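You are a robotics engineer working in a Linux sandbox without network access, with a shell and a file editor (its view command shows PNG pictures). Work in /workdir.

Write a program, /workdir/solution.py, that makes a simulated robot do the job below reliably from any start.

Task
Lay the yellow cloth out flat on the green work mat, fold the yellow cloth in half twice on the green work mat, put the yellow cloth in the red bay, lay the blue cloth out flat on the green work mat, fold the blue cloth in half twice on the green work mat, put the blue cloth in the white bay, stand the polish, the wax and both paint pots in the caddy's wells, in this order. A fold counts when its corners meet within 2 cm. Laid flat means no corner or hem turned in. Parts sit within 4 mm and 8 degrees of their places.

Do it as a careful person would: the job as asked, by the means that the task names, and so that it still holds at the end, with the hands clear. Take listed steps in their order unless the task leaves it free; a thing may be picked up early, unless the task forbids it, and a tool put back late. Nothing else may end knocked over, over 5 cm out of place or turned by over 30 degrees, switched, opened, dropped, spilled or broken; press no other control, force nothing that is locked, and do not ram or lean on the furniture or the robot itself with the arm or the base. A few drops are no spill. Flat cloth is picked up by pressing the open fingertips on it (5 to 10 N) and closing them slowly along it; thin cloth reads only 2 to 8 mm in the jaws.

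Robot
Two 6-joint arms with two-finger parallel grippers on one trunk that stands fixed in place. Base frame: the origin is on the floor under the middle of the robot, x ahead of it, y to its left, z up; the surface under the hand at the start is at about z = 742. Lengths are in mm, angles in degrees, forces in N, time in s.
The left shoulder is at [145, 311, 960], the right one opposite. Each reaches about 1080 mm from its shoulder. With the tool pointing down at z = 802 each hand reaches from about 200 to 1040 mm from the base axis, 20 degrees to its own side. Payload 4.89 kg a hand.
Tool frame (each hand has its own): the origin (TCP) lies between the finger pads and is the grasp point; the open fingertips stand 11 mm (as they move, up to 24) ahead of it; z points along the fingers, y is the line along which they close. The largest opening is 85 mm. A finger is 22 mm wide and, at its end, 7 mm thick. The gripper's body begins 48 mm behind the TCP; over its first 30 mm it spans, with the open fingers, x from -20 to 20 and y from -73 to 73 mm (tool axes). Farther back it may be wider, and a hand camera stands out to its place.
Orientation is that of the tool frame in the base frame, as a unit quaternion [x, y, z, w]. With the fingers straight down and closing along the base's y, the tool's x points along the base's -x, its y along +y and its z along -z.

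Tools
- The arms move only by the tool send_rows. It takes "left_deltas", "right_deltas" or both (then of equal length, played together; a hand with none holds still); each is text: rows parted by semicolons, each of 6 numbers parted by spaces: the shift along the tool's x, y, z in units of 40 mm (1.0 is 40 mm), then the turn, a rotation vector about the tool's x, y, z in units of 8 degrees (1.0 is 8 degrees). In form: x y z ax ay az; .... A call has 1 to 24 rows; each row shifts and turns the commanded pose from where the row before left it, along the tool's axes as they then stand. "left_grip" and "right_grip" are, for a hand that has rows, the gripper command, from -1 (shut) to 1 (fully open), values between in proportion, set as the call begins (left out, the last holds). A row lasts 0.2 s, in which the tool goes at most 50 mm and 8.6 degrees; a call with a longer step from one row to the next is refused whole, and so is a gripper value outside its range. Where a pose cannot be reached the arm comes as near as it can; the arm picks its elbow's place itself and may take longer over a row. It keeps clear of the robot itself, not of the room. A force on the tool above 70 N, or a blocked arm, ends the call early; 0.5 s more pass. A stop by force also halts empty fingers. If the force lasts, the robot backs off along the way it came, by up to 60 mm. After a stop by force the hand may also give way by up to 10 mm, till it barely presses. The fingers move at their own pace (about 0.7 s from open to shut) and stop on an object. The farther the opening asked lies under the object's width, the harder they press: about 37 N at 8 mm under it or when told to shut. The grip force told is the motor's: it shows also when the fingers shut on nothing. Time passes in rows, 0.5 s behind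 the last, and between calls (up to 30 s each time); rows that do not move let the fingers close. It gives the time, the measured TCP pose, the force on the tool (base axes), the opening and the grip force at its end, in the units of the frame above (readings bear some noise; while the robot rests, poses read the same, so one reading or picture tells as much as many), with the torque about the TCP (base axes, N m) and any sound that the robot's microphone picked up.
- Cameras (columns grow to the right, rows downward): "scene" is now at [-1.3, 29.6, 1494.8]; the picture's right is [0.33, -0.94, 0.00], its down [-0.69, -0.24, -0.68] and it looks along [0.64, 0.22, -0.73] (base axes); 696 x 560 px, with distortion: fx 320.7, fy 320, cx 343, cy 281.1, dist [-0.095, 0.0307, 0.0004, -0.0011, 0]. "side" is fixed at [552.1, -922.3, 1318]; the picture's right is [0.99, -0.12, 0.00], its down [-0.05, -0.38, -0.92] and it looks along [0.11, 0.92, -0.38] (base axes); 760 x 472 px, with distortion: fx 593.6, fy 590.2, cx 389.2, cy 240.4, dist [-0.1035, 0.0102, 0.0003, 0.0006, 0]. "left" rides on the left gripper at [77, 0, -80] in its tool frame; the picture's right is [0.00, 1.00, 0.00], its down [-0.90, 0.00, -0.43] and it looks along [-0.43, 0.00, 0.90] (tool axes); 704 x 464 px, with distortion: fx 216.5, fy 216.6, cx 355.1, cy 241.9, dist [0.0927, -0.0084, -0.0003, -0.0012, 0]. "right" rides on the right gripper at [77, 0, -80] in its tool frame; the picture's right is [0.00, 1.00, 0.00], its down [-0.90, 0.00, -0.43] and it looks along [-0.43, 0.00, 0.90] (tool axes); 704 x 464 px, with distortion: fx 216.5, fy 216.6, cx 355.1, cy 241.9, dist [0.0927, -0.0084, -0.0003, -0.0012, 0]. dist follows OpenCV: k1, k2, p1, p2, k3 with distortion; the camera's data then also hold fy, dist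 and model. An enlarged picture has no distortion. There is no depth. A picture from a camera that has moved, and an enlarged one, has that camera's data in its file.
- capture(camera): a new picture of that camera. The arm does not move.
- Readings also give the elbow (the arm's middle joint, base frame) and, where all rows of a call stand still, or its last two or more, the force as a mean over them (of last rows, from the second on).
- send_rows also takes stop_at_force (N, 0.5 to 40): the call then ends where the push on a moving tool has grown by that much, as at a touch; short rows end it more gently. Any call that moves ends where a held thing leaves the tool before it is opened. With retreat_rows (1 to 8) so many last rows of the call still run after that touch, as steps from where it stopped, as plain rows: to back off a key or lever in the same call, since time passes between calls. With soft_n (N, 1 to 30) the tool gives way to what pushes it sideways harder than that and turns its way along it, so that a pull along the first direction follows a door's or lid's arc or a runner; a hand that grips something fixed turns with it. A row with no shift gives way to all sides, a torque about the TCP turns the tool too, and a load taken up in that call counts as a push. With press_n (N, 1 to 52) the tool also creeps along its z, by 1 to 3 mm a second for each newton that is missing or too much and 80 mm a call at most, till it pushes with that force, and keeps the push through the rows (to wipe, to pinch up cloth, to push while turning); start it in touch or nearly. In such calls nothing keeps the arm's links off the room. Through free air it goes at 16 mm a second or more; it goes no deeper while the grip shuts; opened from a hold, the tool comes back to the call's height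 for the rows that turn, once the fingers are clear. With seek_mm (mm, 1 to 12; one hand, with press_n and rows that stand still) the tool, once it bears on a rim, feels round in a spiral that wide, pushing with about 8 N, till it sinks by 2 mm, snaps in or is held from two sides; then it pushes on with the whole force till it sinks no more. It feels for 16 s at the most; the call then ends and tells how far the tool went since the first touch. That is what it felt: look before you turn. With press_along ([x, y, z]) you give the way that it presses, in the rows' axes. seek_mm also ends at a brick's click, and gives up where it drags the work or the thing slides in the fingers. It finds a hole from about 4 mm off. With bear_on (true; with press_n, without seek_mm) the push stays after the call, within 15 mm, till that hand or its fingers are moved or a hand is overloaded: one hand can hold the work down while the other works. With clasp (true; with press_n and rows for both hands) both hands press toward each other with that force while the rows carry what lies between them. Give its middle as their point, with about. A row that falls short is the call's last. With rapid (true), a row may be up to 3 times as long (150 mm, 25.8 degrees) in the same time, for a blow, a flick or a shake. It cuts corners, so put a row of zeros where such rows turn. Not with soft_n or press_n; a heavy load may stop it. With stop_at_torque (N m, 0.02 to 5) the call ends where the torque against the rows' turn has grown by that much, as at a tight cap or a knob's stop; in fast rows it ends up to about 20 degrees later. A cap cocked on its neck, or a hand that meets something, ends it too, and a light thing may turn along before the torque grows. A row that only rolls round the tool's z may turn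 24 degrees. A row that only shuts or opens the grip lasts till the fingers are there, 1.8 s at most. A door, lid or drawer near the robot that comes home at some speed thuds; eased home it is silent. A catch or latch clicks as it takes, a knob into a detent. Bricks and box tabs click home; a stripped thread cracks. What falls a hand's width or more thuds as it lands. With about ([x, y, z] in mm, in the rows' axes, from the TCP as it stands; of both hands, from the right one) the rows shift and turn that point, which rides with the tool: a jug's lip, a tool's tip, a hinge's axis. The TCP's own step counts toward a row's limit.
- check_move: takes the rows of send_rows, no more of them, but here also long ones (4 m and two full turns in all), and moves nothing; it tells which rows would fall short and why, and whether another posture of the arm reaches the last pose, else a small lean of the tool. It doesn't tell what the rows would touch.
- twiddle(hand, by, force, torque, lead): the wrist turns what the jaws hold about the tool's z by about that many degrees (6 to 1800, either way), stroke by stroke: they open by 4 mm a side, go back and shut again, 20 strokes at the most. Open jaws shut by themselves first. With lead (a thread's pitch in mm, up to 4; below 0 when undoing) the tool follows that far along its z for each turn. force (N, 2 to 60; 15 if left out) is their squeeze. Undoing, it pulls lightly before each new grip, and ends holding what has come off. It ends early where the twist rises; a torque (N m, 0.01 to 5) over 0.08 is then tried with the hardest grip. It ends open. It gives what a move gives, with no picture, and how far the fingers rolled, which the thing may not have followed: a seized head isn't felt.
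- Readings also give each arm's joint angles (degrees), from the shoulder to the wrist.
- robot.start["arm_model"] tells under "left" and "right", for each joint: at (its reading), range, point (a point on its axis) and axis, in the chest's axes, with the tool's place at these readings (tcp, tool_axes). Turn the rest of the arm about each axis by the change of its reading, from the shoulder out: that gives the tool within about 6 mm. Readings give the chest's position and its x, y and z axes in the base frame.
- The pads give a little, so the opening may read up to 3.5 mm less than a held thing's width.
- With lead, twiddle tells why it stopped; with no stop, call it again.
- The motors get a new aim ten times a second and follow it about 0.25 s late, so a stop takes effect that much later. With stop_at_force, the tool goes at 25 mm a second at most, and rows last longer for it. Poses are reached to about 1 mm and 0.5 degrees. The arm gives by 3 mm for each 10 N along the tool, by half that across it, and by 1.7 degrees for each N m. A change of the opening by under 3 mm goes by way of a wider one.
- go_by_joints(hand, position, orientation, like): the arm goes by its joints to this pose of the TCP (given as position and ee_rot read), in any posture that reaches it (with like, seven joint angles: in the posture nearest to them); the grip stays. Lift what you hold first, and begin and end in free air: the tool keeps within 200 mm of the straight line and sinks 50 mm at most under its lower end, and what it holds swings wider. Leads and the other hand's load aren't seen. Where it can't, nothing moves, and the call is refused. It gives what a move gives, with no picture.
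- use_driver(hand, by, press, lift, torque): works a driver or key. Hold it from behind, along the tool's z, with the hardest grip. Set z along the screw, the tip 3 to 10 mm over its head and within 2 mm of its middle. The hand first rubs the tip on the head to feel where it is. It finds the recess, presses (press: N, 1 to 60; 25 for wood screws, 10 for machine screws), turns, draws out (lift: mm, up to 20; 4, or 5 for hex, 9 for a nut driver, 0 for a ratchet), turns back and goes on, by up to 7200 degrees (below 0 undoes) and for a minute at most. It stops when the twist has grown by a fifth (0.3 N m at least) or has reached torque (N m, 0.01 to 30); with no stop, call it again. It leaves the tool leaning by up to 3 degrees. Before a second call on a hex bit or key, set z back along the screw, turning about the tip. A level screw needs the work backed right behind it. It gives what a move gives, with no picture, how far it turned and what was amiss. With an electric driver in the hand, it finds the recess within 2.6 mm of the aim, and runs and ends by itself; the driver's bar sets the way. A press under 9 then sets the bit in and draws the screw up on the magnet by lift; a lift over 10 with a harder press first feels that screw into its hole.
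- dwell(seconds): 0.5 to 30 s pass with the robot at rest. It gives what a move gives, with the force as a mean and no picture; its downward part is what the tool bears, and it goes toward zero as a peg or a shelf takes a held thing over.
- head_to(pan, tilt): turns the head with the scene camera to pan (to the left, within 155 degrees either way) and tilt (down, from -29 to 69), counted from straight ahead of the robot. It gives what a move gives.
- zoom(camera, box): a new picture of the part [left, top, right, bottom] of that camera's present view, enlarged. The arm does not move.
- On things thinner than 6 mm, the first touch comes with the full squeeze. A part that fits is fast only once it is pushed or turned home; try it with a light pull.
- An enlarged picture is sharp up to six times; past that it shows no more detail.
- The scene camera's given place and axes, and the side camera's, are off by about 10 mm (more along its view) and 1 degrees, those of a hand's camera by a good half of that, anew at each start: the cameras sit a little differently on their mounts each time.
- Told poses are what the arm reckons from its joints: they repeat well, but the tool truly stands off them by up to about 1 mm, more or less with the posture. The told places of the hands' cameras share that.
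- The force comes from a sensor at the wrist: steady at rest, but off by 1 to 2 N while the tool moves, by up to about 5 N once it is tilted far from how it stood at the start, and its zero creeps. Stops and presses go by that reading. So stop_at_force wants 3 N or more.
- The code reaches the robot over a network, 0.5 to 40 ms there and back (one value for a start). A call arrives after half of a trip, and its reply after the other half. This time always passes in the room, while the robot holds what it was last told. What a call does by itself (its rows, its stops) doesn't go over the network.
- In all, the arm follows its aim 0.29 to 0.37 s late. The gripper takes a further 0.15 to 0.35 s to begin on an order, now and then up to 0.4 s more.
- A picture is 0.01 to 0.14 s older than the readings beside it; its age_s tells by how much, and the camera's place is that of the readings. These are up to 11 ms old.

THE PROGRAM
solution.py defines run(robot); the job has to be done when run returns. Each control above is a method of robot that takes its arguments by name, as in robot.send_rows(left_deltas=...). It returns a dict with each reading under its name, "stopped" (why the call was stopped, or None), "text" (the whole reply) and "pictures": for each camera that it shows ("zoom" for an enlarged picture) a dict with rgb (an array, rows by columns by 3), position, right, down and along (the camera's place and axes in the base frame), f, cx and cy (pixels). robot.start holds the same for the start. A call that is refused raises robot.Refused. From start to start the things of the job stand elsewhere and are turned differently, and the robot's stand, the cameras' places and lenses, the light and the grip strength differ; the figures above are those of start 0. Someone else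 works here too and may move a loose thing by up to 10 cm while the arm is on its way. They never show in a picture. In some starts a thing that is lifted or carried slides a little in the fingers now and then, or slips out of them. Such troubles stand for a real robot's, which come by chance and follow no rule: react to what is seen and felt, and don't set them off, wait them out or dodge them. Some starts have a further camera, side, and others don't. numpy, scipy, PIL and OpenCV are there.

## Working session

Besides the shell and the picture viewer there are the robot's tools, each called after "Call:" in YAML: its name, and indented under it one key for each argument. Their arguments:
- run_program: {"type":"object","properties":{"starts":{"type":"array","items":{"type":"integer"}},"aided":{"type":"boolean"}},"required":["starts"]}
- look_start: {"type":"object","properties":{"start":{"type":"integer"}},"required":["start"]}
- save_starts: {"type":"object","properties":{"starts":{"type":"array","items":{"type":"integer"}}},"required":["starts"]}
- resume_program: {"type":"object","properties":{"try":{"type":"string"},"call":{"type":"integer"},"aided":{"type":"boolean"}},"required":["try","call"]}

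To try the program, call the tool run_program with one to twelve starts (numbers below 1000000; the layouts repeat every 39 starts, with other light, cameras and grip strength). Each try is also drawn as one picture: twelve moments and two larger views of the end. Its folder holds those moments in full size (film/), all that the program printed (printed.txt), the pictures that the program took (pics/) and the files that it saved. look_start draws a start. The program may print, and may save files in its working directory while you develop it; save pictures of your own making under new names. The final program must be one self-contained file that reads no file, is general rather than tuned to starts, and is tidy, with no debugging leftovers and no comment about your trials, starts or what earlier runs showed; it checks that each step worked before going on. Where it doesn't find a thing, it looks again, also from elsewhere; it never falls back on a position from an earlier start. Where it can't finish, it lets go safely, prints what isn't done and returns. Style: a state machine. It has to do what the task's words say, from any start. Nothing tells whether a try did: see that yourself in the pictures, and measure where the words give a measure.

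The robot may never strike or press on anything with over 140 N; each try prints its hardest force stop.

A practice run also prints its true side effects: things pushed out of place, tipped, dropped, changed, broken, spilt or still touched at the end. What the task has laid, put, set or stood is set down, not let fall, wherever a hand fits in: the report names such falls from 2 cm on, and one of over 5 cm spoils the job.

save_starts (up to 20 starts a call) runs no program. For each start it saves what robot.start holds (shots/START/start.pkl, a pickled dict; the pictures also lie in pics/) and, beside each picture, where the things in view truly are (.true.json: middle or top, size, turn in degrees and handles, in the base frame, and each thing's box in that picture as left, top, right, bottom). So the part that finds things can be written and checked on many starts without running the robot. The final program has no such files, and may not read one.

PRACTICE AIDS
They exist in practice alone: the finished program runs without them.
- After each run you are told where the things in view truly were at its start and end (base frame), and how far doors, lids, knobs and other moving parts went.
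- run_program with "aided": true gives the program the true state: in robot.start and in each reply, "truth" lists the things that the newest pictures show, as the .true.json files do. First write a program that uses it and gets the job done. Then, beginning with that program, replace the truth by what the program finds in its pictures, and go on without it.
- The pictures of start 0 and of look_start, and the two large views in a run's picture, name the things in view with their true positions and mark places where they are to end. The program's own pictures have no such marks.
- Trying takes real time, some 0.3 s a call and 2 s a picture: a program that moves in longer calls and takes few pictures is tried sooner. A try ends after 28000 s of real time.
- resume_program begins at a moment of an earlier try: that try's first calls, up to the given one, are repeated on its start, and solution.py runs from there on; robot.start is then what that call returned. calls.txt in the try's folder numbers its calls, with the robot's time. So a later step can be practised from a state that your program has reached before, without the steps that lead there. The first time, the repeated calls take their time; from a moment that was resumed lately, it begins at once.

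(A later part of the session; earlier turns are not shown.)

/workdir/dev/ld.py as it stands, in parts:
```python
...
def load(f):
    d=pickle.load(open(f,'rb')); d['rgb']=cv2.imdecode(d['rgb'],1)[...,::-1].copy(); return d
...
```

```bash
cd /workdir; sed -n 1,290p src/f_cloth.py
```

```text
# ---------------------------------------------------------------- handling a cloth

LANE_Y = 80.0                   # the middle of the strip of the mat on which cloths are laid
HEAPS = {"yellow": (-60, 340), "blue": (140, 340)}      # where to look first, in the mat's frame
OUTWARD = {LEFT: 1, RIGHT: -1}
PINCH = 30.0                    # the fingers' opening before a pinch
SPLAY = {LEFT: 15.0, RIGHT: 25.0}

# Ways to lay what hangs from the hands: advance, height, and the fingertips' trailing lean.
# The last two are swings, a row to each point: they throw the hem out, so that it lands flat.
TRAIL_WAY = ((0, 370, 0), (30, 330, 0), (110, 285, 0), (210, 200, 0), (340, 50, -15), (370, 20, -15))
SPREAD_WAY = ((265, 285, 0), (155, 290, 0), (45, 282, 0), (155, 225, 0), (180, 95, -8), (245, 42, -15),
              (285, 26, -15), (305, 18, -15))
FOLD_WAY = ((160, 168, 0), (135, 170, 0), (30, 170, 0), (108, 90, 15), (128, 30, 30), (165, 20, 30), (180, 12, 30))
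OVERHANG = 21.0                 # so far cloth juts out over a rim without drooping
FLAT_TILT = 48.0                # the hand's lean as it takes cloth from the side
ARCH = (77, 68, 59, 49)         # the openings through which the fingers push up an arch
TAIL = 48.0                     # a trailed square follows the hand like a point so far behind it
WRIST_NEAR = 312.0              # a wrist nearer than this meets the trunk


def placed(hold, frame, height, lean=(0, 0)):
    """The poses of hands that stand as the hold ({hand: pose}) says within a frame."""
    return {h: tilted(pose(frame.at(p[:2]), height, p[3] + frame.yaw, *p[4:]), lean) for h, p in hold.items()}


def laying(hold, start, direction, way):
    """The stations that lay a hanging cloth from a start frame on, along a direction in that frame."""
    ahead, stations = turned(direction, start.yaw), []
    for advance, height, lean in way:
        place = start.centre + advance * ahead
        if ahead[0] < -0.7:
            lean = min(lean, np.degrees((place[0] - WRIST_NEAR) / 266))
        stations.append(placed(hold, Frame(place, start.yaw), height, -lean * ahead))
    return stations


def abreast(span):
    """The hold of two hands side by side, leaning apart where they are close."""
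    return {h: pose([0, side * span / 2], 0, -90 * side, SPLAY[h] * ramp(span, 205, 130)) for h, side in OUTWARD.items()}


class Cloth:
    """Spreads, folds and puts away the cloth of one colour."""

    def __init__(self, bench, colour):
        self.bench, self.arms, self.colour = bench, bench.arms, colour
        self.outline = self.view = None
        self.centre = None              # where it should lie
        self.held_at = []               # where the hands last let go of it
        self.ear = None                 # the place and the gap of a corner that is being taken to the mat's edge
        self.sense = 0                  # the sense in which it was just spread
        self.layers = 1                 # how thick it was last laid
        self.tried = Counter()          # what was tried since it was last laid
        self.lifts = self.near_misses = self.folds = 0
        self.random = np.random.default_rng(0)

    def trace(self, centre, half, level):
        """Takes the outline of the cloth, as lying on that level, from where the camera is."""
        SPY[0].tag = 'look ' + self.colour  # DBG
        self.view = self.bench.eye.enlarged(centre, half)
        SPY[0].tag = ''  # DBG
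        rim = cloth_rim(self.view, self.colour, centre, half + 100, self.bench.caddy, level)
        self.outline = None if rim is None else Outline(rim)
        return self.outline

    def look(self, centre, half, height, level=2.0):
        """Takes the outline from above, with the hands clear of the cloth."""
        poses = [pose(centre + [45, 0], h) for h in range(height, height - 101, -20)]
        above = next((p for p in poses if self.arms.reaches(LEFT, p)), None)
        above = self.bench.vantage(poses[-1][:2], poses[-1][2]) if above is None else above
        self.arms.travel({LEFT: above, RIGHT: self.bench.aside()}, 85)
        return self.trace(centre, half, level)

    def find(self):
        """Looks for the cloth where it should lie, else elsewhere; and again, if it is off the picture's middle."""
        places = list(self.bench.mat.at([HEAPS[self.colour], (0, LANE_Y + 20), (-160, 100), (0, -150)]))
        for centre in places if self.centre is None else [self.centre] + places[1:] + places[:1]:
            for _ in range(3):
                if self.look(centre, 225, 330) is None:
                    break
                if np.abs(self.outline.rim - centre).max() < 185:
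                    return self.outline
                offset = self.bench.mat.offsets((self.outline.rim.min(axis=0) + self.outline.rim.max(axis=0)) / 2)
                centre, last = self.bench.mat.at(np.clip(offset, [-200, -200], [150, 350])), centre
                if norm(centre - last) < 30:
                    return self.outline
        if self.outline is None:
            raise Setback(f"the {self.colour} cloth is not to be seen")
        return self.outline

    def carry(self, stations, spare=0, **options):
        """Takes the held cloth through stations, with the tools leaning where reach needs it."""
        hands = [h for h in HANDS if h in stations[0]]
        for station, hand in itertools.product(stations, hands):
            leaned = self.arms.leaned(hand, station[hand], spare)
            station[hand] = station[hand] if leaned is None else leaned
        self.check_hold(hands)
        self.arms.follow(stations, **options)
        self.check_hold(hands)

    def swing(self, stations):
        self.carry(stations[:1], 30, step=25, rest=2)
        t = self.arms.readings['time_s']  # DBG
        self.carry(stations[1:], 30, step=145, rapid=True)
        DBG('   swing', round(self.arms.readings['time_s'] - t - 0.2 * len(stations), 2))

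    def check_hold(self, hands):
        if min(self.arms.width(h) for h in hands) < 1.0:
            raise Slipped(f"the {self.colour} cloth is not in the fingers")

    def press(self, grips, force):
        """Sets the fingertips on the cloth and lowers them till they push with that force.

        An arm that is drawn in is stiff, and pushes less.
        """
        arms = self.arms
        touch = {h: raised(p, 2 + heel(p)) for h, p in grips.items()}
        wanted = {h: np.interp(arm_shape(h, p)[1], [300, 500], [0.7 * force, force]) for h, p in grips.items()}
        arms.follow([{h: raised(p, 9) for h, p in touch.items()}], step=20, rest=4)
        free = {h: arms.force(h)[2] for h in grips}
        arms.follow([touch], step=3, stop_at_force=8, rest=3)
        for _ in range(10):
            lack = {h: wanted[h] - arms.force(h)[2] + free[h] for h in grips if arms.aims[h][2] > touch[h][2] - 9}
            lack = {h: newtons for h, newtons in lack.items() if not -3 < newtons < 1}
            if not lack:
                return
            arms.follow([{h: raised(arms.aims[h], -np.clip(newtons / 3.5, -1, 2.5)) for h, newtons in lack.items()}],
                        rest=3)

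    def pinch(self, grips, opening=PINCH):
        """Presses the open fingertips on the cloth under them and closes them along it."""
        arms = self.arms
        for force, least in ((5.5, 1.35), (8.0, 1.0)):
            self.press(grips, force)
            arms.stay(list(grips), opening=0)
            DBG('   shut', *[(h[0], round(arm_shape(h, p)[1]), round(p[4]), round(arms.pose(h)[2], 1), arms.force(h)[2], arms.width(h)) for h, p in grips.items()])
            grips = {h: p for h, p in grips.items() if arms.width(h) < least}
            if not grips:
                return
            arms.follow([{h: raised(p, 25) for h, p in grips.items()}], step=8, opening=opening, rest=0)
        raise Setback("the fingers missed the cloth")

    def pick_up(self, grips, destination):
        """Pinches the cloth in order to lay it anew."""
        self.lifts += 1
        self.arms.travel({h: raised(p, 55) for h, p in grips.items()}, PINCH, rest=0)
        self.pinch(grips)
        self.centre, self.held_at, self.ear = destination, [], None
        self.sense, self.layers, self.tried = 0, 1, Counter()

    def grip_at(self, hand, vertex, side, facing):
        """What speaks against pinching at a vertex, along its hem on one side (1 or -1), and the pose for it.

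        A pinch leaves a crease. Along a hem that does no harm; across a corner it turns the corner in.
        """
        square, choices = ramp(vertex.angle, 50, 80), []
        place = vertex.place + (34 - 7 * square) * turned(vertex.inward, -16 * side * square)
        yaw = facing + wrap(bearing(vertex.inward) + side * (15 + 30 * square) - facing, 180)
        for turn in range(-20, 21, 10) if self.bench.room_at(place) else ():
            ends = self.arms.pitched(hand, [pose(place, self.bench.level(place) + h, yaw + turn) for h in (0, 60)])
            if ends is not None:
                ahead = np.clip(ends[0][4], -8, 8) * heading(yaw + turn)
                choices.append(((turn / 25) ** 2 + (ends[0][4] / 50) ** 2,
                                shifted(ends[0], ahead * (ahead @ vertex.inward > 0))))
        return min(choices, key=lambda choice: choice[0], default=(np.inf, None))

    def promise(self, vertex):
        """How likely a vertex is to be one of the cloth's own corners; folds bring them to the far left."""
        x, y = self.outline.frame.offsets(vertex.place)
        return vertex.corner + (self.layers > 1) * (0.6 * np.sign(x) + 0.3 * np.sign(y))

    def choose_point(self):
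        """The best grip for the left hand alone (at a likely corner, else anywhere), and its vertex."""
        outline, choices = self.outline, []
        spots = list(outline.vertices)
        for place in outline.rim[::40]:
            inward = unit(outline.frame.centre - place)
            spots += [Vertex(0, place + depth * inward, inward, 0, -0.55 - depth / 100) for depth in (0, 35)]
        for spot, side in itertools.product(spots, (1, -1)):
            cost, grip = self.grip_at(LEFT, spot, side, 0)
            if grip is not None and outline.depth(grip[:2]) > 5:
                choices.append((self.promise(spot) - cost + self.random.normal(0, 0.1), grip, spot))
        if not choices:
            raise Setback(f"the {self.colour} cloth is out of reach")
        return max(choices, key=lambda choice: choice[0])[1:]

    def trail(self, grip, vertex):
        """Lifts the cloth by one point till it hangs, and trails it out across the mat."""
        mat = self.bench.mat
        start = Frame(mat.at([-30, 330]), mat.yaw + 7)
        hold = {LEFT: pose([0, 0], 0, np.clip(wrap(grip[3] + 90 - bearing(vertex.inward)), -135, 135))}
        self.pick_up({LEFT: grip}, start.at([0, -225]))
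        self.carry([{LEFT: pose(grip[:2] + share * (start.centre - grip[:2]), height, grip[3]), "step": step}
                    for share, height, step in ((0.1, 120, 25), (0.6, 370, 35))], rest=0)
        self.carry(laying(hold, start, [0, -1], TRAIL_WAY), step=22)
        self.arms.withdraw([LEFT])

    def crowds(self, view):
        """Whether the picture shows this cloth on the part of the mat that the other one needs."""
        mat = self.bench.mat
        rim = cloth_rim(view, self.colour, mat.at([0, 170]), 300, self.bench.caddy)
        if rim is None or mat.offsets(rim)[:, 1].min() > 255:
            return False
        self.centre = rim.mean(axis=0)
        return True

    def set_aside(self):
        """Lifts the cloth by one point and lowers it in a heap beside the mat."""
        grip, place = self.choose_point()[0], self.bench.mat.at([130, 410])
        above = tilted(pose(place, 385), [0, 24])
        self.pick_up({LEFT: grip}, None)
        self.carry([{LEFT: p} for p in (raised(grip, 100), pose(grip, 385), above, raised(above, -345))], step=25)
        self.arms.withdraw([LEFT])

    def choose_pair(self):
        """The best grips for both hands, at best at the ends of a hem that hung free, and the sense to lay in.

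        The sense is 1 away from the robot and -1 toward it; the cloth keeps its upper side up.
        """
        outline, choices = self.outline, []
        for right, left in itertools.permutations(outline.vertices, 2):
            span, turn = norm(left.place - right.place), wrap(bearing(left.place - right.place) - 90)
            if span < 150 or not -80 < turn < 100:
                continue
            costs, grips = zip(*(self.grip_at(h, v, np.copysign(1, across(v.inward) @ heading(facing)), facing)
                                 for h, v, facing in ((LEFT, left, turn - 90), (RIGHT, right, turn + 90))))
            hem = ramp(outline.waviness(left, right), 25, 10) * ramp(abs(span - 240), 45, 20)
            again = sum(norm(v.place - place) < 55 for v in (left, right) for place in self.held_at)
            merit = ((self.promise(left) + self.promise(right)) * (1 + 0.5 * hem) + hem + min(span, 260) / 200
                     - 2 * left.corner * right.corner * ramp(span, 265, 285) - 0.5 * again ** 2
                     - sum(costs) - (turn / 150) ** 2 + self.random.normal(0, 0.1))
            if np.isfinite(merit) and hand_gap(dict(zip(HANDS, grips))) > 20:
                sense = -np.copysign(1, (left.inward + right.inward) @ heading(turn))
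                choices.append((merit, dict(zip(HANDS, grips)), sense))
        return max(choices, key=lambda choice: choice[0])[1:] if choices else None

    def spread(self, grips, sense):
        """Lifts the cloth by two points, draws it out between them and lays it on the mat."""
        mat = self.bench.mat
        line = grips[LEFT][:2] - grips[RIGHT][:2]
        middle, span, turn = grips[RIGHT][:2] + line / 2, norm(line) - 4, wrap(bearing(line) - 90 - mat.yaw)
        farthest = min(np.clip(790 - mat.centre[0], 140, 205), self.bench.free_depth() - 45)
        nearest = max(WRIST_NEAR + 45 - mat.centre[0], -230)
        start = Frame(mat.at([nearest if sense > 0 else farthest, LANE_Y]), mat.yaw)
        aloft, stations = placed(abreast(span), start, 0), []
        for share, height in ((0, 40), (0.1, 120), (0.25, 200), (0.5, 265), (0.75, 280), (1, 280)):
            frame = Frame(middle + share * (start.at([SPREAD_WAY[0][0] * sense, 0]) - middle), mat.yaw + (1 - share) * turn)
            stations.append({h: np.r_[p[:3], grips[h][3:] + share * (aloft[h][3:] - grips[h][3:])]
                             for h, p in placed(abreast(span), frame, height).items()} | {"step": 28})
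        self.pick_up(grips, start.at([205 * sense, 0]))
        self.carry(stations, rest=3)
        if self.outline.open < 0.85:
            span = self.draw_out(span)
        self.swing(laying(abreast(span), start, [sense, 0], SPREAD_WAY))
        self.held_at, self.sense = [self.arms.aims[h][:2] for h in HANDS], sense
        self.arms.withdraw(HANDS)

    def draw_out(self, span):
        """Parts the hands till the cloth between them begins to pull; returns the span just short of that."""
        arms = self.arms
        line = unit(arms.aims[LEFT][:2] - arms.aims[RIGHT][:2])
        ends = {h: shifted(arms.aims[h], OUTWARD[h] * line * max(300 - span, 1) / 2) for h in HANDS}

        def pull():
            return (arms.force(RIGHT) - arms.force(LEFT))[:2] @ line / 2

        slack = pull()
        for _ in range(8):
            if not arms.follow([ends], step=2, stop_at_force=2.5, rest=0):
                break
            arms.stay(HANDS, 3)
            DBG('   pull', round(norm(arms.pose(LEFT)[:2] - arms.pose(RIGHT)[:2])), pull() - slack)
            if pull() - slack > 0.8:
                break
        DBG('   drawn', round(span), round(norm(arms.pose(LEFT)[:2] - arms.pose(RIGHT)[:2])), pull() - slack, [arms.width(h) for h in HANDS])
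        return norm(arms.pose(LEFT)[:2] - arms.pose(RIGHT)[:2]) - 7

    def touch(self, ways, force):
        """Sets the shut fingertips on the cloth where their ways ({hand: upright poses}) begin.

        Returns the ways with the lean that reach needs, and at the height that keeps the push.
        """
        def leanings(hand):
            outward = heading(arm_shape(hand, ways[hand][0])[0])
            for lean in sorted(range(-40, 41, 4), key=abs):
                way = [tilted(p, lean * outward) for p in ways[hand]]
                if all(arms.reaches(hand, raised(p, up)) and self.bench.room_at(p[:2]) for p in way for up in (0, 40)):
```

```bash
cd /workdir; sed -n 291,560p src/f_cloth.py
```

```text
                    yield way

        arms = self.arms
        tries = (dict(zip(ways, leaned)) for leaned in itertools.product(*map(leanings, ways)))
        leaning = next((tried for tried in tries if len(tried) == 1
                        or min(hand_gap(dict(zip(tried, both))) for both in zip(*tried.values())) > 12), None)
        if leaning is None:
            raise Setback(f"the {self.colour} cloth is out of reach")
        arms.travel({h: raised(way[0], 40) for h, way in leaning.items()}, 0, rest=0)
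        self.press({h: way[0] for h, way in leaning.items()}, force)
        return {h: [raised(p, arms.aims[h][2] + heel(p) - heel(way[0])) for p in way] for h, way in leaning.items()}

    def stroke(self, ways):
        """Draws the cloth along the mat with the fingertips, by ways of equal length."""
        ways = self.touch(ways, 3.5)
        stations = [dict(zip(ways, raised(np.array(both), -0.7)), step=7) for both in zip(*ways.values())]
        self.arms.follow(stations + [{h: raised(way[-1], 30) for h, way in ways.items()}], step=15, rest=0)

    def slide(self, corners, shifts):
        """Slides two corners (the left hand's and the right hand's) by shifts ({hand: shift})."""
        starts = {h: pose(self.inside(corner), 0, -90 * OUTWARD[h]) for h, corner in zip(HANDS, corners)}
        self.stroke({h: [p, shifted(p, shifts[h])] for h, p in starts.items()})

    def expect(self, shift, turn=0.0):
        """Notes how the cloth is about to be slid."""
        start = self.outline.frame
        self.centre, self.sense = start.centre + shift, 0
        end = Frame(self.centre, start.yaw + turn)
        self.held_at = [end.at(start.offsets(p)) for p in self.held_at]
        self.ear = self.ear and (end.at(start.offsets(self.ear[0])), self.ear[1])

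    def worst_corner(self):
        """The number and the gap of the corner that is most turned in. One that stands up may look flat for a while."""
        gaps = self.outline.gaps.copy()
        if self.ear is not None:
            known = np.linalg.norm(self.outline.corners - self.ear[0], axis=1).argmin()
            gaps[known] = max(gaps[known], self.ear[1])
        return gaps.argmax(), gaps.max()

    def glide(self, goal):
        """Slides the flat cloth as a whole toward a frame, by a quarter turn at most."""
        start = self.outline.frame
        half = np.clip(goal.yaw - start.yaw, -90, 90) / 2
        way = np.linspace([*start.centre, -half], [*goal.centre, half], int(abs(half) / 7) + 2)
        self.expect(goal.centre - start.centre, 2 * half)
        self.stroke({h: [pose([x, y] + side * 102 * heading(85 + turn), 0, turn - 60 * side) for x, y, turn in way]
                     for h, side in OUTWARD.items()})

    def home(self):
        """Where the cloth should lie to be folded."""
        mat = self.bench.mat
        return Frame(mat.at([np.clip(560 - mat.centre[0], -50, 40), LANE_Y]), mat.yaw)

    def brink(self):
        """Where the cloth should lie for its turned-in corner to jut out over the mat's left edge."""
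        mat, (corner, gap) = self.bench.mat, self.worst_corner()
        x = min(mat.offsets(self.home().centre)[0], 15)
        y = MAT_HALF[1] - SIDE / 2 ** 0.5 + 2 * max(gap, 16) + 20
        return Frame(mat.at([x, y]), mat.yaw + wrap(90 - bearing(SQUARE[corner])))

    def to_brink(self):
        goal, (corner, gap) = self.brink(), self.worst_corner()
        self.ear = self.outline.corners[corner], gap
        self.glide(goal)

    def turn_out(self):
        """Draws the corner that juts out back onto the mat, under a fingertip that hovers just above the cloth.

        The mat's edge catches a tip that is turned under, and the finger one that is turned over.
        """
        arms, mat = self.arms, self.bench.mat
        x, y = mat.offsets(self.outline.corners[self.worst_corner()[0]])
        back = turned([0, MAT_HALF[1] - 36 - y], mat.yaw)
        pull = pose(mat.at([x, y - 290]), 0, 60)
        ways = self.touch({LEFT: [pose(mat.at([x, MAT_HALF[1] - 17]), 0, mat.yaw)],
                           RIGHT: [pull, shifted(pull, back)]}, 2.5)
        hover = np.r_[ways[LEFT][0][:2], arms.pose(LEFT)[2] + 1.0, ways[LEFT][0][3:]]
        start, end = (raised(p, -2) for p in ways[RIGHT])
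        self.ear = None
        self.expect(back)
        arms.follow([{LEFT: hover, RIGHT: start}, {RIGHT: end, "step": 4},
                     {LEFT: raised(hover, 30), RIGHT: raised(end, 30)}], step=15, rest=0)

    def inside(self, corner):
        """A place just inside the corner of that number, and past its tip if that is turned in."""
        place, gap = self.outline.corners[corner], self.outline.gaps[corner]
        return place + (24 + 2.2 * gap * (gap > 7)) * unit(self.outline.corners.mean(axis=0) - place)

    def smooth(self):
        """Slides the cloth back by its trailing corners, which pulls out the pleat along the hem that was held."""
        back, corners = -60 * self.sense * heading(self.bench.mat.yaw), (3, 0) if self.sense > 0 else (2, 1)
        self.expect(0.7 * back)
        self.slide(corners, dict.fromkeys(HANDS, back))

    def stretch(self):
        """Draws apart the two corners that lack most of their distance, which pulls out wrinkles."""
        corners = self.outline.corners

        def lack(ends):
            return norm(SQUARE[ends[0]] - SQUARE[ends[1]]) * 0.512 * SIDE - norm(corners[ends[0]] - corners[ends[1]])

        left, right = max((2, 0), (3, 1), (2, 1), (3, 0), (2, 3), (1, 0), key=lack)
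        shift = np.clip(lack((left, right)), 6, 50) / 2 * unit(corners[left] - corners[right])
        DBG('   stretch', left, right, shift)
        self.slide((left, right), {h: OUTWARD[h] * shift for h in HANDS})

    def midline(self, first):
        """The rim's points in the middles of a side and of the opposite one."""
        corners = np.roll(self.outline.corners, -first, axis=0)
        ends = corners[:2].mean(axis=0), corners[2:].mean(axis=0)
        return [self.outline.crossing(end, ends[1] - ends[0]) for end in ends]

    def overweight(self, hand):
        """How much farther the cloth reaches to one side of the fingers than to the other."""
        view = View(self.arms.robot.capture(camera=hand)["pictures"][hand])
        p = self.arms.pose(hand)
        band = view.sample(at_height(Frame(p[:2], p[3]).at(grid([0, 0], (20, 150), 1.0)), 2), balanced(view.rgb))
        along = np.flatnonzero(colour_mask(band, self.colour, 0.7).sum(axis=0) > 8) - 150
        DBG('    along', hand[0], along[[0, -1]] if len(along) else None)
        return along[0] + along[-1] if len(along) else np.inf

    def fold_once(self):
        """Lifts the flat cloth by its middle line, so that it hangs folded, and lays it as a strip.

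        The strip's right end juts out over the caddy's rim, where a finger can get under both
        its layers. The right hand keeps hold of the fold there.
        """
        arms, caddy = self.arms, self.bench.caddy
        right, left = self.midline(0)
        frame = Frame((right + left) / 2, bearing(left - right) - 90)
        hold = {h: pose([0, OUTWARD[h] * (norm(left - right) / 2 - 12)], 0, -90) for h in HANDS}
        grips = {h: arms.pitched(h, [p, raised(p, FOLD_WAY[0][1])], 24) for h, p in placed(hold, frame, 0).items()}
        if any(ends is None or not self.bench.room_at(ends[0][:2]) for ends in grips.values()):
            raise Setback(f"the {self.colour} cloth lies out of reach for a fold")
        hems_x = max(78, WRIST_NEAR + 312 - caddy.centre[0])
        start = Frame(caddy.at([hems_x + 68, BAY_HALF - OVERHANG + norm(left - right) / 2]), caddy.yaw)
        way = laying(hold, start, [-1, 0], FOLD_WAY)
        for station in way:
            station[RIGHT][2] += np.interp(station[RIGHT][2], [12, 112], [CADDY_TOP + 4, 0])
        arms.travel({h: raised(ends[0], 14) for h, ends in grips.items()}, 36)
        before = np.array([self.overweight(h) for h in HANDS])
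        if np.abs(before).max() > 30:
            raise Setback(f"the {self.colour} cloth is no longer where it was")
        self.pinch({h: ends[0] for h, ends in grips.items()}, 36)
        after = np.array([self.overweight(h) for h in HANDS])
        DBG('   overweight', before, after - before)
        if np.abs(after - before).max() > 12:
            raise Setback(f"the fingers took the {self.colour} cloth off its middle")
        self.centre, self.layers = start.at([-110, 0]), 2
        self.carry([{h: ends[1] for h, ends in grips.items()} | {"step": 16}], rest=0)
        self.swing(way)
        self.arms.withdraw([LEFT])
        held = way[-1][RIGHT]
        arms.move(RIGHT, tilted(pose(held, held[2], caddy.yaw - 90), 45 * heading(caddy.yaw)), rest=0)

    def look_at_strip(self):
        """The corners of the strip that the right hand holds: far right, far left and near left."""
        centre = self.arms.aims[RIGHT][:2] + [50, 115]
        self.arms.travel({LEFT: self.bench.vantage(centre + [110, 30], 220)}, 85)
        if self.trace(centre, 170, 4) is None:
            raise Setback(f"the {self.colour} cloth is not to be seen")
        corners = self.outline.corners[1:].copy()
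        corners[0] = self.view.ground(self.view.pixels(at_height(corners[0], 4)), CADDY_TOP + 2)
        return corners

    def grasp_flat(self, corner):
        """Takes the corner that juts out over the rim from the side; returns the hand's yaw for that."""
        arms, caddy = self.arms, self.bench.caddy
        x, y = caddy.offsets(corner) + [-15, 17]
        nail, ahead = caddy.at([max(x, 52), min(y, BAY_HALF - 6)]), heading(caddy.yaw + 90)
        for yaw in caddy.yaw + np.r_[15, -190:-211:-2]:
            pointing = heading(wrap(yaw, 180) + 90)
            grip = tilted(pose(nail + 14 * pointing, CADDY_FLOOR + 21, yaw), FLAT_TILT * pointing)
            ready = shifted(grip, -22 * ahead)
            if arms.reaches(LEFT, ready) and (yaw < -90 or arm_shape(LEFT, ready)[1] < 780):
                break
        else:
            raise Setback(f"the end of the {self.colour} cloth is out of reach")
        arms.move(LEFT, self.bench.vantage(nail + [40, 130], 170, max(yaw, -150)), rest=0)
        arms.follow([{LEFT: raised(ready, 45)}, {LEFT: ready, "step": 10}, {LEFT: grip, "step": 6},
                     {LEFT: raised(grip, 12), "step": 6}], opening=42)
        TIPS(SPY[0], 'in', LEFT, (235, 150, 475, 350))  # DBG
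        arms.stay([LEFT], opening=0)
        DBG('   flat', round(yaw), round(x), round(y), arms.width(LEFT), round(hand_gap(arms.aims)))
        return yaw

    def fold_twice(self, corners):
        """Turns the strip's right half over onto its left half, like a page."""
        arms, ahead = self.arms, heading(self.bench.caddy.yaw)
        yaw = self.grasp_flat(corners[0])
        end = bearing(corners[1] - corners[2])
        starts = {h: arms.aims[h][:2] for h in HANDS}
        goals = dict(zip(HANDS, Frame(corners[1], end).at([[-15, -30], [-114, -19]])))
        stations = []
        for angle in (18, 35, 50, 70, 90, 110, 130, 150, 165, 180):
            cos, sin = heading(angle)
            share, twist = (1 - cos) / 2, (1 - cos) * (-15 if yaw > -90 else 22)
            at = {h: pose(starts[h] + share * (goals[h] - starts[h]), 40 - 25 * share + 72 * sin) for h in HANDS}
            at[LEFT][3], at[RIGHT][3] = yaw + twist, bearing(ahead) - 90 + angle
            lean = (FLAT_TILT - 78 * share) * heading(wrap(yaw, 180) + twist + 90) - 10 * sin * ahead
            stations.append({LEFT: tilted(at[LEFT], lean), RIGHT: tilted(at[RIGHT], 45 * ahead), "step": 14})
        self.carry(stations, rest=2)
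        self.centre, self.layers = Frame(corners[1], end).at([-62, -62]), 4
        arms.follow([{h: raised(arms.aims[h], 4) for h in HANDS}], opening=16, rest=0)
        arms.withdraw(HANDS, 16)
        arms.move(RIGHT, shifted(arms.aims[RIGHT], [30, -110]), rest=0)

    def grasp_fold(self, fold, inward):
        """Takes all layers of the last fold from the side, while the left hand pushes it up into an arch."""
        arms, yaw = self.arms, bearing(inward)
        arching = pose(fold + 15 * inward, 0, yaw - 180, 37)
        grip = tilted(pose(fold + 26 * inward, 15.8, yaw - 90), FLAT_TILT * inward)
        ready = shifted(grip, -28 * inward)
        if not (self.bench.room_at(fold - 25 * inward) and arms.reaches(LEFT, arching) and arms.reaches(RIGHT, grip)):
            raise Setback(f"there is no room for the fingers at the {self.colour} cloth")
        arms.travel({LEFT: raised(arching, 40), RIGHT: raised(ready, 40)}, ARCH[0], rest=0)
        arms.move(RIGHT, raised(ready, 40), opening=30)
        self.press({LEFT: opened(arching, ARCH[0])}, 11)
        arching += arms.aims[LEFT] - opened(arching, ARCH[0])
        for opening in ARCH[1:]:
            arms.move(LEFT, opened(arching, opening), opening=opening)
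        TIPS(SPY[0], 'arch', RIGHT, (215, 130, 495, 370))  # DBG
        arms.move(RIGHT, ready, grip, step=9)
        DBG('   arch', arms.force(LEFT), arms.force(RIGHT)); TIPS(SPY[0], 'arch', RIGHT, (215, 130, 495, 370))
        arms.stay([RIGHT], opening=0)
        arms.withdraw([LEFT], ARCH[1])
        arms.move(LEFT, self.bench.vantage(self.bench.mat.at([-40, 230]), 200), rest=0)
        DBG('   held', arms.width(RIGHT)); TIPS(SPY[0], 'arch', RIGHT, (215, 130, 495, 370))

    def put_away(self):
        """Takes the folded cloth by its last fold and trails it low over the rim into its bay."""
        bay, inward = self.bay(), across(unit(self.outline.corners[1] - self.outline.corners[0]))
        self.grasp_fold(self.midline(0)[0], inward)
        grip = self.arms.aims[RIGHT]
        tail = grip[:2] + TAIL * inward
        knots = np.array([tail, tail - 60 * inward, bay.at([0, 170]), bay.at([0, 110])])
        shares = np.linspace(0, 1, 11)[:, None]
        tails = shares ** [0, 1, 2, 3] * (1 - shares) ** [3, 2, 1, 0] * [1, 3, 3, 1] @ knots
        tails = np.vstack([tails, bay.at([[0, y] for y in np.linspace(90, TAIL - 47, 5)])])
        stations = []
        for tail, course in zip(tails[1:], np.gradient(tails, axis=0)[1:]):
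            place = tail + TAIL * unit(course)
            height = min(50, 25 + 0.8 * norm(place - grip[:2]), 19 + 0.6 * norm(tail - tails[-1]))
            tilt = min(38, np.degrees((place[0] - WRIST_NEAR) / 266) / max(-unit(course)[0], 0.01))
            stations.append({RIGHT: pose(place, height, bearing(-course) - 90, 0, tilt), "step": 12})
        stations[-1][RIGHT][5] = 28
        self.carry(stations)
        self.centre = bay.centre
        self.arms.withdraw([RIGHT], 22)

    def unevenness(self):
        return unevenness(self.view, self.outline.frame, np.maximum(self.outline.half - 20, 10))

    def bay(self):
        return Frame(self.bench.caddy.at(BAYS[self.colour]), self.bench.caddy.yaw)
```

```bash
cd /workdir; cat src/g_job.py; cat dev/dbg.py; cat dev/sol.py; cat dev/log.sh
```

```text
# ---------------------------------------------------------------- the job

MOST_STEPS, MOST_SETBACKS, MOST_LIFTS, MOST_FOLDS = 500, 30, 40, 5


def is_spread(outline):
    """Whether the cloth lies open and four-sided, if perhaps with pleats or a corner turned in."""
    filled = outline.open * SIDE ** 2 / max(cv2.contourArea(outline.corners.astype(np.float32)), 1)
    shorter, longer = sorted((outline.sides[::2].min(), outline.sides[1::2].min()))
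    return outline.open > 0.76 and filled > 0.94 and outline.gaps.max() < 33 and shorter > 185 and longer > 222


def is_taut(outline, slack=11.5):
    return outline.open > 0.985 and np.abs(outline.sides - SIDE - 4).max() < slack


def lies_at(outline, frame, tolerances):
    """Whether the cloth is within so many mm along and across the table, and degrees, of a frame."""
    return (np.abs([*(outline.frame.centre - frame.centre), outline.frame.yaw - frame.yaw]) < tolerances).all()


def is_strip(corners, gaps):
    sides = np.linalg.norm(np.diff(corners, axis=0), axis=1)
    return (np.abs(sides - [248, 127]) < [16, 9]).all() and gaps[1:3].max() < 14


def is_square(cloth):
    """Whether the layers lie on one another: none sticks out, and no hem shows far inside the rim."""
    outline = cloth.outline
    return (outline is not None and np.abs(outline.sides - 125).max() < 14 and outline.gaps[:3].max() < 14
            and cloth.unevenness() < 0.048)


class Job:
    """The state machine: each state is a method that does one step and returns the next state."""

    def __init__(self, robot):
        self.robot = robot
        self.arms = Arms(robot)
        self.bench = Bench(self.arms)
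        self.cloths = [Cloth(self.bench, colour) for colour in BAYS]
        self.flaws = []

    @property
    def cloth(self):
        return self.cloths[0]

    def run(self):
        state, setbacks = self.survey, 0
        for _ in range(MOST_STEPS):
            try:
                last = state  # DBG
                state = state()
                if NOTE(self, last, state): return  # DBG
            except (Setback, self.robot.Refused) as trouble:
                DBG('SETBACK', state.__name__, str(trouble)[:90], *[(self.arms.pose(h).round(), self.arms.width(h)) for h in HANDS])
                setbacks += 1
                state = self.recover
            if state is None or setbacks > MOST_SETBACKS:
                break
        self.finish()

    def survey(self):
        self.bench.survey()
        return self.clear_mat

    def clear_mat(self):
        bench = self.bench
        if any(s.place is None for s in bench.supplies):
            bench.locate_supplies(bench.overviews())
        if not bench.in_the_way():
            return self.inspect
        bench.park(min(bench.in_the_way(), key=lambda s: (s.kind is not POLISH, -s.place[0])))
        return self.clear_mat

    def inspect(self):
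        """Looks at the cloth and picks the step that brings it nearer to lying flat."""
        cloth = self.cloth
        outline = cloth.find()
        cloth.centre = outline.frame.centre
        if cloth.layers == 4 and outline.open < 0.35 and cloth.tried[self.check_square] < 3:
            return self.check_bay if norm(cloth.centre - cloth.bay().centre) < 40 else self.check_square
        if any(other.crowds(cloth.view) and other.lifts < 4 for other in self.cloths[1:]):
            return self.make_room
        x, y = self.bench.mat.offsets(cloth.centre)
        step = self.touch_up(outline) if is_spread(outline) and abs(x) < 130 and -20 < y < 250 else None
        if step is not None:
            cloth.tried[step] += 1
            return step
        if cloth.lifts > MOST_LIFTS:
            return None
        return self.trail if y > 280 else self.spread

    def touch_up(self, outline):
        """The next step for a cloth that lies open, unless it has to be laid anew."""
        cloth, tried = self.cloth, self.cloth.tried
        turned_in = cloth.worst_corner()[1] > (9.5 if tried[self.turn_out] else 8.5)
        wrinkled = not is_taut(outline) or outline.open < 1.008 and tried[self.stretch] < 2
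        if cloth.sense and wrinkled:
            return self.smooth
        if turned_in and tried[self.turn_out] < 3:
            if lies_at(outline, cloth.brink(), [30, 14, 15]):
                return self.turn_out
            if (outline.open > 0.97 or tried[self.to_brink]) and tried[self.to_brink] < 6:
                return self.to_brink
        if not lies_at(outline, cloth.home(), [75, 40, 15]):
            return self.to_home if tried[self.to_home] < 3 else None
        if wrinkled and tried[self.stretch] < 3:
            return self.stretch
        if turned_in or wrinkled and not (outline.open > 1.005 and is_taut(outline, 22)):
            cloth.near_misses += 1
            if cloth.near_misses < 6 or outline.open < 0.95:
                return None
            self.flaws.append(f"the {cloth.colour} cloth did not come to lie quite flat")
        return self.fold_once if tried[self.fold_once] < 2 else None

    def make_room(self):
        self.cloths[1].find()
        self.cloths[1].set_aside()
        return self.inspect

    def trail(self):
        self.cloth.trail(*self.cloth.choose_point())
        return self.inspect

    def spread(self):
        choice = self.cloth.choose_pair()
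        if choice is None:
            return self.trail
        self.cloth.spread(*choice)
        return self.inspect

    def smooth(self):
        self.cloth.smooth()
        return self.inspect

    def stretch(self):
        self.cloth.stretch()
        return self.inspect

    def to_brink(self):
        self.cloth.to_brink()
        return self.inspect

    def to_home(self):
        self.cloth.glide(self.cloth.home())
        return self.inspect

    def turn_out(self):
        self.cloth.turn_out()
        return self.inspect

    def fold_once(self):
        self.bench.check_caddy()
        self.cloth.fold_once()
        return self.fold_twice

    def fold_twice(self):
        cloth = self.cloth
        cloth.folds += 1
        corners = cloth.look_at_strip()
        STRIP(self, corners)  # DBG
        if not is_strip(corners, cloth.outline.gaps) and cloth.folds < MOST_FOLDS:
            self.arms.withdraw([RIGHT])
            return self.inspect
        cloth.fold_twice(corners)
        return self.check_square

    def check_square(self):
        cloth = self.cloth
        cloth.tried[self.check_square] += 1
        if cloth.look(cloth.centre, 130, 200, 6) is None or cloth.outline.open > 0.35:
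            return self.inspect
        return self.put_away if is_square(cloth) or cloth.folds >= MOST_FOLDS else self.trail

    def put_away(self):
        self.cloth.put_away()
        return self.check_bay

    def check_bay(self):
        cloth, bay = self.cloth, self.cloth.bay()
        outline = cloth.look(bay.centre, 120, 200, 10)
        NOTE(self, self.check_bay, self.check_bay); DBG('   bay', outline and (bay.offsets(outline.rim).min(0), bay.offsets(outline.rim).max(0)))  # DBG
        if outline is None:
            return self.inspect
        if np.abs(bay.offsets(outline.rim)).max() > BAY_HALF + 5:
            return self.trail
        if not is_square(cloth):
            if cloth.folds < MOST_FOLDS:
                return self.trail
            self.flaws.append(f"the corners of the {cloth.colour} cloth may not meet within 2 cm")
        self.cloths.pop(0)
        return self.inspect if self.cloths else self.stow

    def stow(self):
        bench = self.bench
        supply = next((s for s in bench.supplies if not s.stowed), None)
        if supply is None:
            return None
        if supply.place is None:
            bench.locate_supplies(bench.overviews())
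        if supply.place is None:
            raise Setback(f"the {supply.kind.name} is not to be seen")
        bench.stow(supply)
        return self.stow

    def recover(self):
        if self.bench.caddy is None:
            return self.survey
        self.release()
        return self.clear_mat if self.cloths else self.stow

    def release(self):
        """Sets down what the hands hold, lets go of it, and parts the hands."""
        arms, mat = self.arms, self.bench.mat
        shut = {h: arms.pose(h) for h in HANDS if arms.width(h) < 15}
        if any(arms.width(h) > 0.5 and p[2] > 40 for h, p in shut.items()):
            room = min(min(mat.offsets(p[:2])[0] + 150, p[2]) for p in shut.values())
            with suppress(Setback):
                arms.follow([{h: np.r_[p[:2] - turned([max(room, 0), 0], mat.yaw), 30, p[3:]]
                              for h, p in shut.items()}], step=20)
        self.bench.put_down()
        for hand in HANDS:
            with suppress(Setback):
                if arms.width(hand) < 60:
                    arms.withdraw([hand], arms.width(hand) + 22)
        if hand_gap(arms.aims) < 30:
            arms.move(RIGHT, raised(shifted(arms.aims[RIGHT], [0, -140]), 60), step=20)

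    def finish(self):
        """Takes the hands clear, and tells what is not done."""
        with suppress(Setback, self.robot.Refused):
            if self.bench.caddy is not None:
                self.release()
                self.arms.travel({LEFT: self.bench.vantage(self.bench.mat.at([-40, 200]), 220),
                                  RIGHT: self.bench.aside()}, 85)
        self.flaws += [f"the {cloth.colour} cloth is not folded and in its bay" for cloth in self.cloths]
        self.flaws += [f"the {s.kind.name} is not in its well" for s in self.bench.supplies if not s.stowed]
        DBG('END', self.flaws)
        print("Not done: " + "; ".join(dict.fromkeys(self.flaws)) if self.flaws else "Done.")

import pickle, time
np.set_printoptions(suppress=True, precision=1, linewidth=200)
class Spy:
    """dev wrapper: counts calls, keeps truth, saves pictures"""
    def __init__(s, robot):
        SPY.append(s); s._r=robot; s.start=robot.start; s.Refused=robot.Refused; s.calls=0; s.truth={}; s.last=dict(robot.start); s.pots=[]
        s._note(robot.start,'start')
        if 'left_position' not in s.start:
            s.start=dict(s.dwell(seconds=0.5))
    def _note(s,rep,name):
        s.last.update(rep)
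        T=rep.get('truth') or []
        for t in T: s.truth[t['name']]=t
        if T: s.pots=[t for t in T if t['name']=='paint pot'] or s.pots
        for c,p in (rep.get('pictures') or {}).items():
            d=dict(p); d['rgb']=cv2.imencode('.png',np.ascontiguousarray(p['rgb'][...,::-1]))[1]
            d['truth']=dict(s.truth); d['pots']=s.pots; d['tag']=getattr(s,'tag','') if 'tag' in s.__dict__ else ''
            d['readings']={k:v for k,v in s.last.items() if k.startswith(('left_','right_','time'))}
            pickle.dump(d,open(f'c{s.calls:04d}_{c}.pkl','wb'))
    def __getattr__(s,n):
        f=getattr(s._r,n)
        def g(**kw):
            rep=f(**kw); s.calls+=1; s._note(rep,n)
            if n=='send_rows':
                o={k:v for k,v in kw.items() if 'deltas' not in k}
                for h in HANDS:
                    if h+'_deltas' in kw:
                        r=np.array([x.split() for x in kw[h+'_deltas'].split(';')],float)
                        print(s.calls,rep['time_s'],h[0],len(r),r[:,:3].sum(0)*40,o,'->',np.array(rep[h+'_position'])-[0,0,766],'F',rep[h+'_wrist_force'],'m',rep.get(h+'_mean force',[0,0,'-'])[2],'w',rep[h+'_width'],(rep['stopped'] or '')[:60],file=TRACE,flush=True)
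                x=[l for l in rep['text'].split('\n') if l and not l.startswith(('left_','right_','chest','head','time','stops so')) and 'joints allow' not in l and 'as was asked' not in l]
                if x: DBG('      TEXT',x)
            return rep
        return g
    def st(s,h,tag=''):
        L=s.last; print(tag,'c',s.calls,'t',L['time_s'],h[0],L[h+'_position'],'F',L[h+'_wrist_force'],'w',L[h+'_width'])
    def cl(s,n='yellow cloth',tag=''):
        t=s.truth[n]; print('   ',tag,'c',s.calls,np.array(t['own_corners']).astype(int).tolist(),t['lies_open'],t['top_z']); return np.array(t['own_corners'])
LOG=open('log.txt','w')
SPY=[]; TRACE=open('trace.txt','w')
def DBG(*a):
    s=SPY[0] if SPY else None
    print(f'[{s.calls} {s.last["time_s"]:.0f}s]' if s else '',*a,file=LOG,flush=True)
def TIPS(S,tag,hand='left',box=(280,205,430,345)):
    S.tag='t '+tag; S.zoom(camera=hand,box=list(box)); S.tag=''
def OC(S,col='yellow'):
    return np.array(S.truth[col+' cloth']['own_corners'])-[0,0,742]
def pairs(c):
    D=np.linalg.norm(c[:,None]-c,axis=-1); return np.array([D[0,1],D[1,2],D[2,3],D[3,0],D[0,2],D[1,3]]).round().astype(int)
def TRUE(C,tag):
    S=SPY[0]; TIPS(S,tag); TIPS(S,tag,'right')
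    if C.colour+' cloth' in S.truth: c=OC(S,C.colour); DBG('  ',tag,[C.arms.width(h) for h in HANDS],pairs(c),'z',c[:,2])
def NOTE(J,last,nxt):
    S=SPY[0]; B=J.bench; n=last.__name__
    pickle.dump((B.eye.mount,B.mat.centre,B.mat.yaw,B.caddy.centre,B.caddy.yaw,[s.place for s in B.supplies]),open('state.pk' if J.cloths else 'state2.pk','wb')) if B.caddy else 0
    if nxt and J.cloths and J.cloth.outline and (n in('inspect','check_square') or last==nxt and n=='check_bay'):
        o=J.cloth.outline; t=S.truth.get(J.cloth.colour+' cloth')
        c=OC(S,J.cloth.colour) if t else None; big=o.open>.85 or n!='inspect'
        DBG(J.cloth.colour[0].upper(),n,'>',nxt.__name__,f'{o.open:.2f}',*((o.sides.round(),o.gaps.round(),f'u{100*J.cloth.unevenness():.1f}') if big else ()),'T',*((t['lies_open'],'' if not big else np.linalg.norm(c[:,None,:2]-o.corners,axis=-1).min(0).round() if n=='inspect' else pairs(c).max()) if t else ()))
    t=S.truth.get('polishing caddy')
    if t:
        c=np.array(t['centre'][:2])
        if not CAD or norm(CAD[-1]-c)>2: CAD.append(c); len(CAD)>1 and DBG('   CADDY moved',c-CAD[-2],'in',n,'believed',B.caddy.centre-c)
    if n=='stow': DBG('stow',[s.stowed for s in B.supplies])
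    return S.last['time_s']>TMAX or STOP(J,n,nxt and nxt.__name__)
CAD=[]
def STRIP(J,k):
    S=SPY[0]; C=J.cloth; K=J.bench.caddy; t=C.colour+' cloth' in S.truth
    DBG('   strip',K.offsets(k).ravel().round(),np.linalg.norm(np.diff(k,axis=0),axis=1).round(),C.outline.gaps[1:].round(),*(('T',np.sort(pairs(OC(S,C.colour)))[:2],np.c_[K.offsets(OC(S,C.colour)[:,:2]),OC(S,C.colour)[:,2]].round().ravel()) if t else ()))
TMAX=1100; STOP=lambda J,a,b:False
def IMB(C,G,k):
    A=C.arms; m={h:(tool_frame(A.pose(h))[1].T@A.readings[h+'_moment'])[0] for h in G}
    C.imb={h:round(100*(m[h]-C.imb[h])) for h in G} if k else m
SLOW=False

PA=[5,26]
def REL(C):
    if C.colour+' cloth' not in SPY[0].truth: return ()
    c=OC(SPY[0],C.colour); return (c-[*c[0,:2],0]).round().astype(int)
import glob,sys
sys.path.insert(0,'/workdir/dev')
exec(''.join(open(f).read() for f in sorted(glob.glob('/workdir/src/*.py'))))
from ld import *
from montage import montage
import os,pickle,json,time
np.set_printoptions(suppress=True, precision=1, linewidth=200)
def runs(p): return sorted([r for r in os.listdir('/workdir/runs') if r.startswith(p)],key=lambda r:(r[:3],int(r.split('start')[1].split('_')[0])))
def truth0(n):
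    T={};pots=[]
    for f in glob.glob(f'/workdir/shots/{n%39}/pics/*.true.json'):
        J=json.load(open(f)); J=J if isinstance(J,list) else J.get('things',J)
        for t in J:
            T[t['name']]=t
            if t['name']=='paint pot' and t['centre'] not in [p['centre'] for p in pots]: pots.append(t)
    T['pots']=pots
    return T
def draw_outline(view,colour,centre,half=230,truth=None,scale=1.0,height=2.0):
    g=grid(centre,half,1/scale); im=view.sample(at_height(g,height))[...,::-1].copy()
    P=lambda q:(int(round((q[1]-g[0,0,1])*scale)),int(round((q[0]-g[0,0,0])*scale)))
    rim=cloth_rim(view,colour,centre,half+60,Frame(np.add(truth['green work mat']['top'][:2],CADDY_OFFSET)),height); o=None
    if rim is not None:
        o=Outline(rim)
        for v in o.vertices:
            cv2.line(im,P(v.place-3*v.inward),P(v.place-12*v.inward),(0,0,255),1)
            cv2.putText(im,f'{v.corner*9.9:.0f}',P(v.place-20*v.inward+[4,-5]),0,.4,(255,255,255),1)
    if truth:
        for c in truth[colour+' cloth']['own_corners']: cv2.circle(im,P(c),4,(255,0,255),1)
    return im,o
#!/bin/bash
for r in /workdir/runs/$1*; do echo "== $(basename $r)"; sed 's/np.float64(\([^)]*\))/\1/g; s/array(\([^)]*\))/\1/g; s/\. /  /g; s/\.,/,/g; s/\.\]/]/g; s/  */ /g; s/\(\.[0-9][0-9]\)[0-9]*/\1/g' $r/log.txt | grep -E "${2:-.}" | cut -c1-${3:-220} | head -${4:-45}; done
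```

```bash
cd /workdir; cat dev/ld.py; cat dev/montage.py; cat > /tmp/s54.py <<'E'
exec(open('/workdir/dev/sol.py').read())
import glob
fs=sorted(glob.glob('/workdir/runs/086_start54/c00*_*.pkl'))[:8]
print(fs)
ims=[]
for f in fs:
    d=pickle.load(open(f,'rb')); im=cv2.imdecode(d['rgb'],1); ims.append(cv2.resize(im,(704,464)))
m=np.vstack([np.hstack(ims[1:4]),np.hstack(ims[4:7])])
cv2.imwrite('/tmp/m.png',m)
E
python3 /tmp/s54.py
```

```text
import pickle,cv2,numpy as np,glob
def load(f):
    d=pickle.load(open(f,'rb')); d['rgb']=cv2.imdecode(d['rgb'],1)[...,::-1].copy(); return d
def pics(run,pat='c*'):
    return [load(f) for f in sorted(glob.glob(f'/workdir/runs/{run}/{pat}.pkl'))]
import sys,cv2,numpy as np
def montage(ims,cols,scale=1.0,labels=None):
    ims=[cv2.resize(i,None,fx=scale,fy=scale,interpolation=cv2.INTER_AREA if scale<1 else cv2.INTER_CUBIC) if scale!=1 else i.copy() for i in ims]
    h=max(i.shape[0] for i in ims);w=max(i.shape[1] for i in ims)
    rows=(len(ims)+cols-1)//cols
    M=np.zeros((rows*h,cols*w,3),np.uint8)
    for k,i in enumerate(ims):
        if i.ndim==2:i=cv2.cvtColor(i,cv2.COLOR_GRAY2BGR)
        if labels: cv2.putText(i,str(labels[k]),(5,18),0,0.55,(255,0,255),2)
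        M[k//cols*h:k//cols*h+i.shape[0],k%cols*w:k%cols*w+i.shape[1]]=i
    return M
if __name__=='__main__':
    out,cols,scale=sys.argv[1],int(sys.argv[2]),float(sys.argv[3])
    fs=sys.argv[4:]
    cv2.imwrite(out,montage([cv2.imread(f) for f in fs],cols,scale,[f[-28:] for f in fs]))
['/workdir/runs/086_start54/c0000_left.pkl', '/workdir/runs/086_start54/c0000_right.pkl', '/workdir/runs/086_start54/c0000_scene.pkl', '/workdir/runs/086_start54/c0000_side.pkl', '/workdir/runs/086_start54/c0001_left.pkl', '/workdir/runs/086_start54/c0002_scene.pkl', '/workdir/runs/086_start54/c0004_left.pkl', '/workdir/runs/086_start54/c0006_left.pkl']
```

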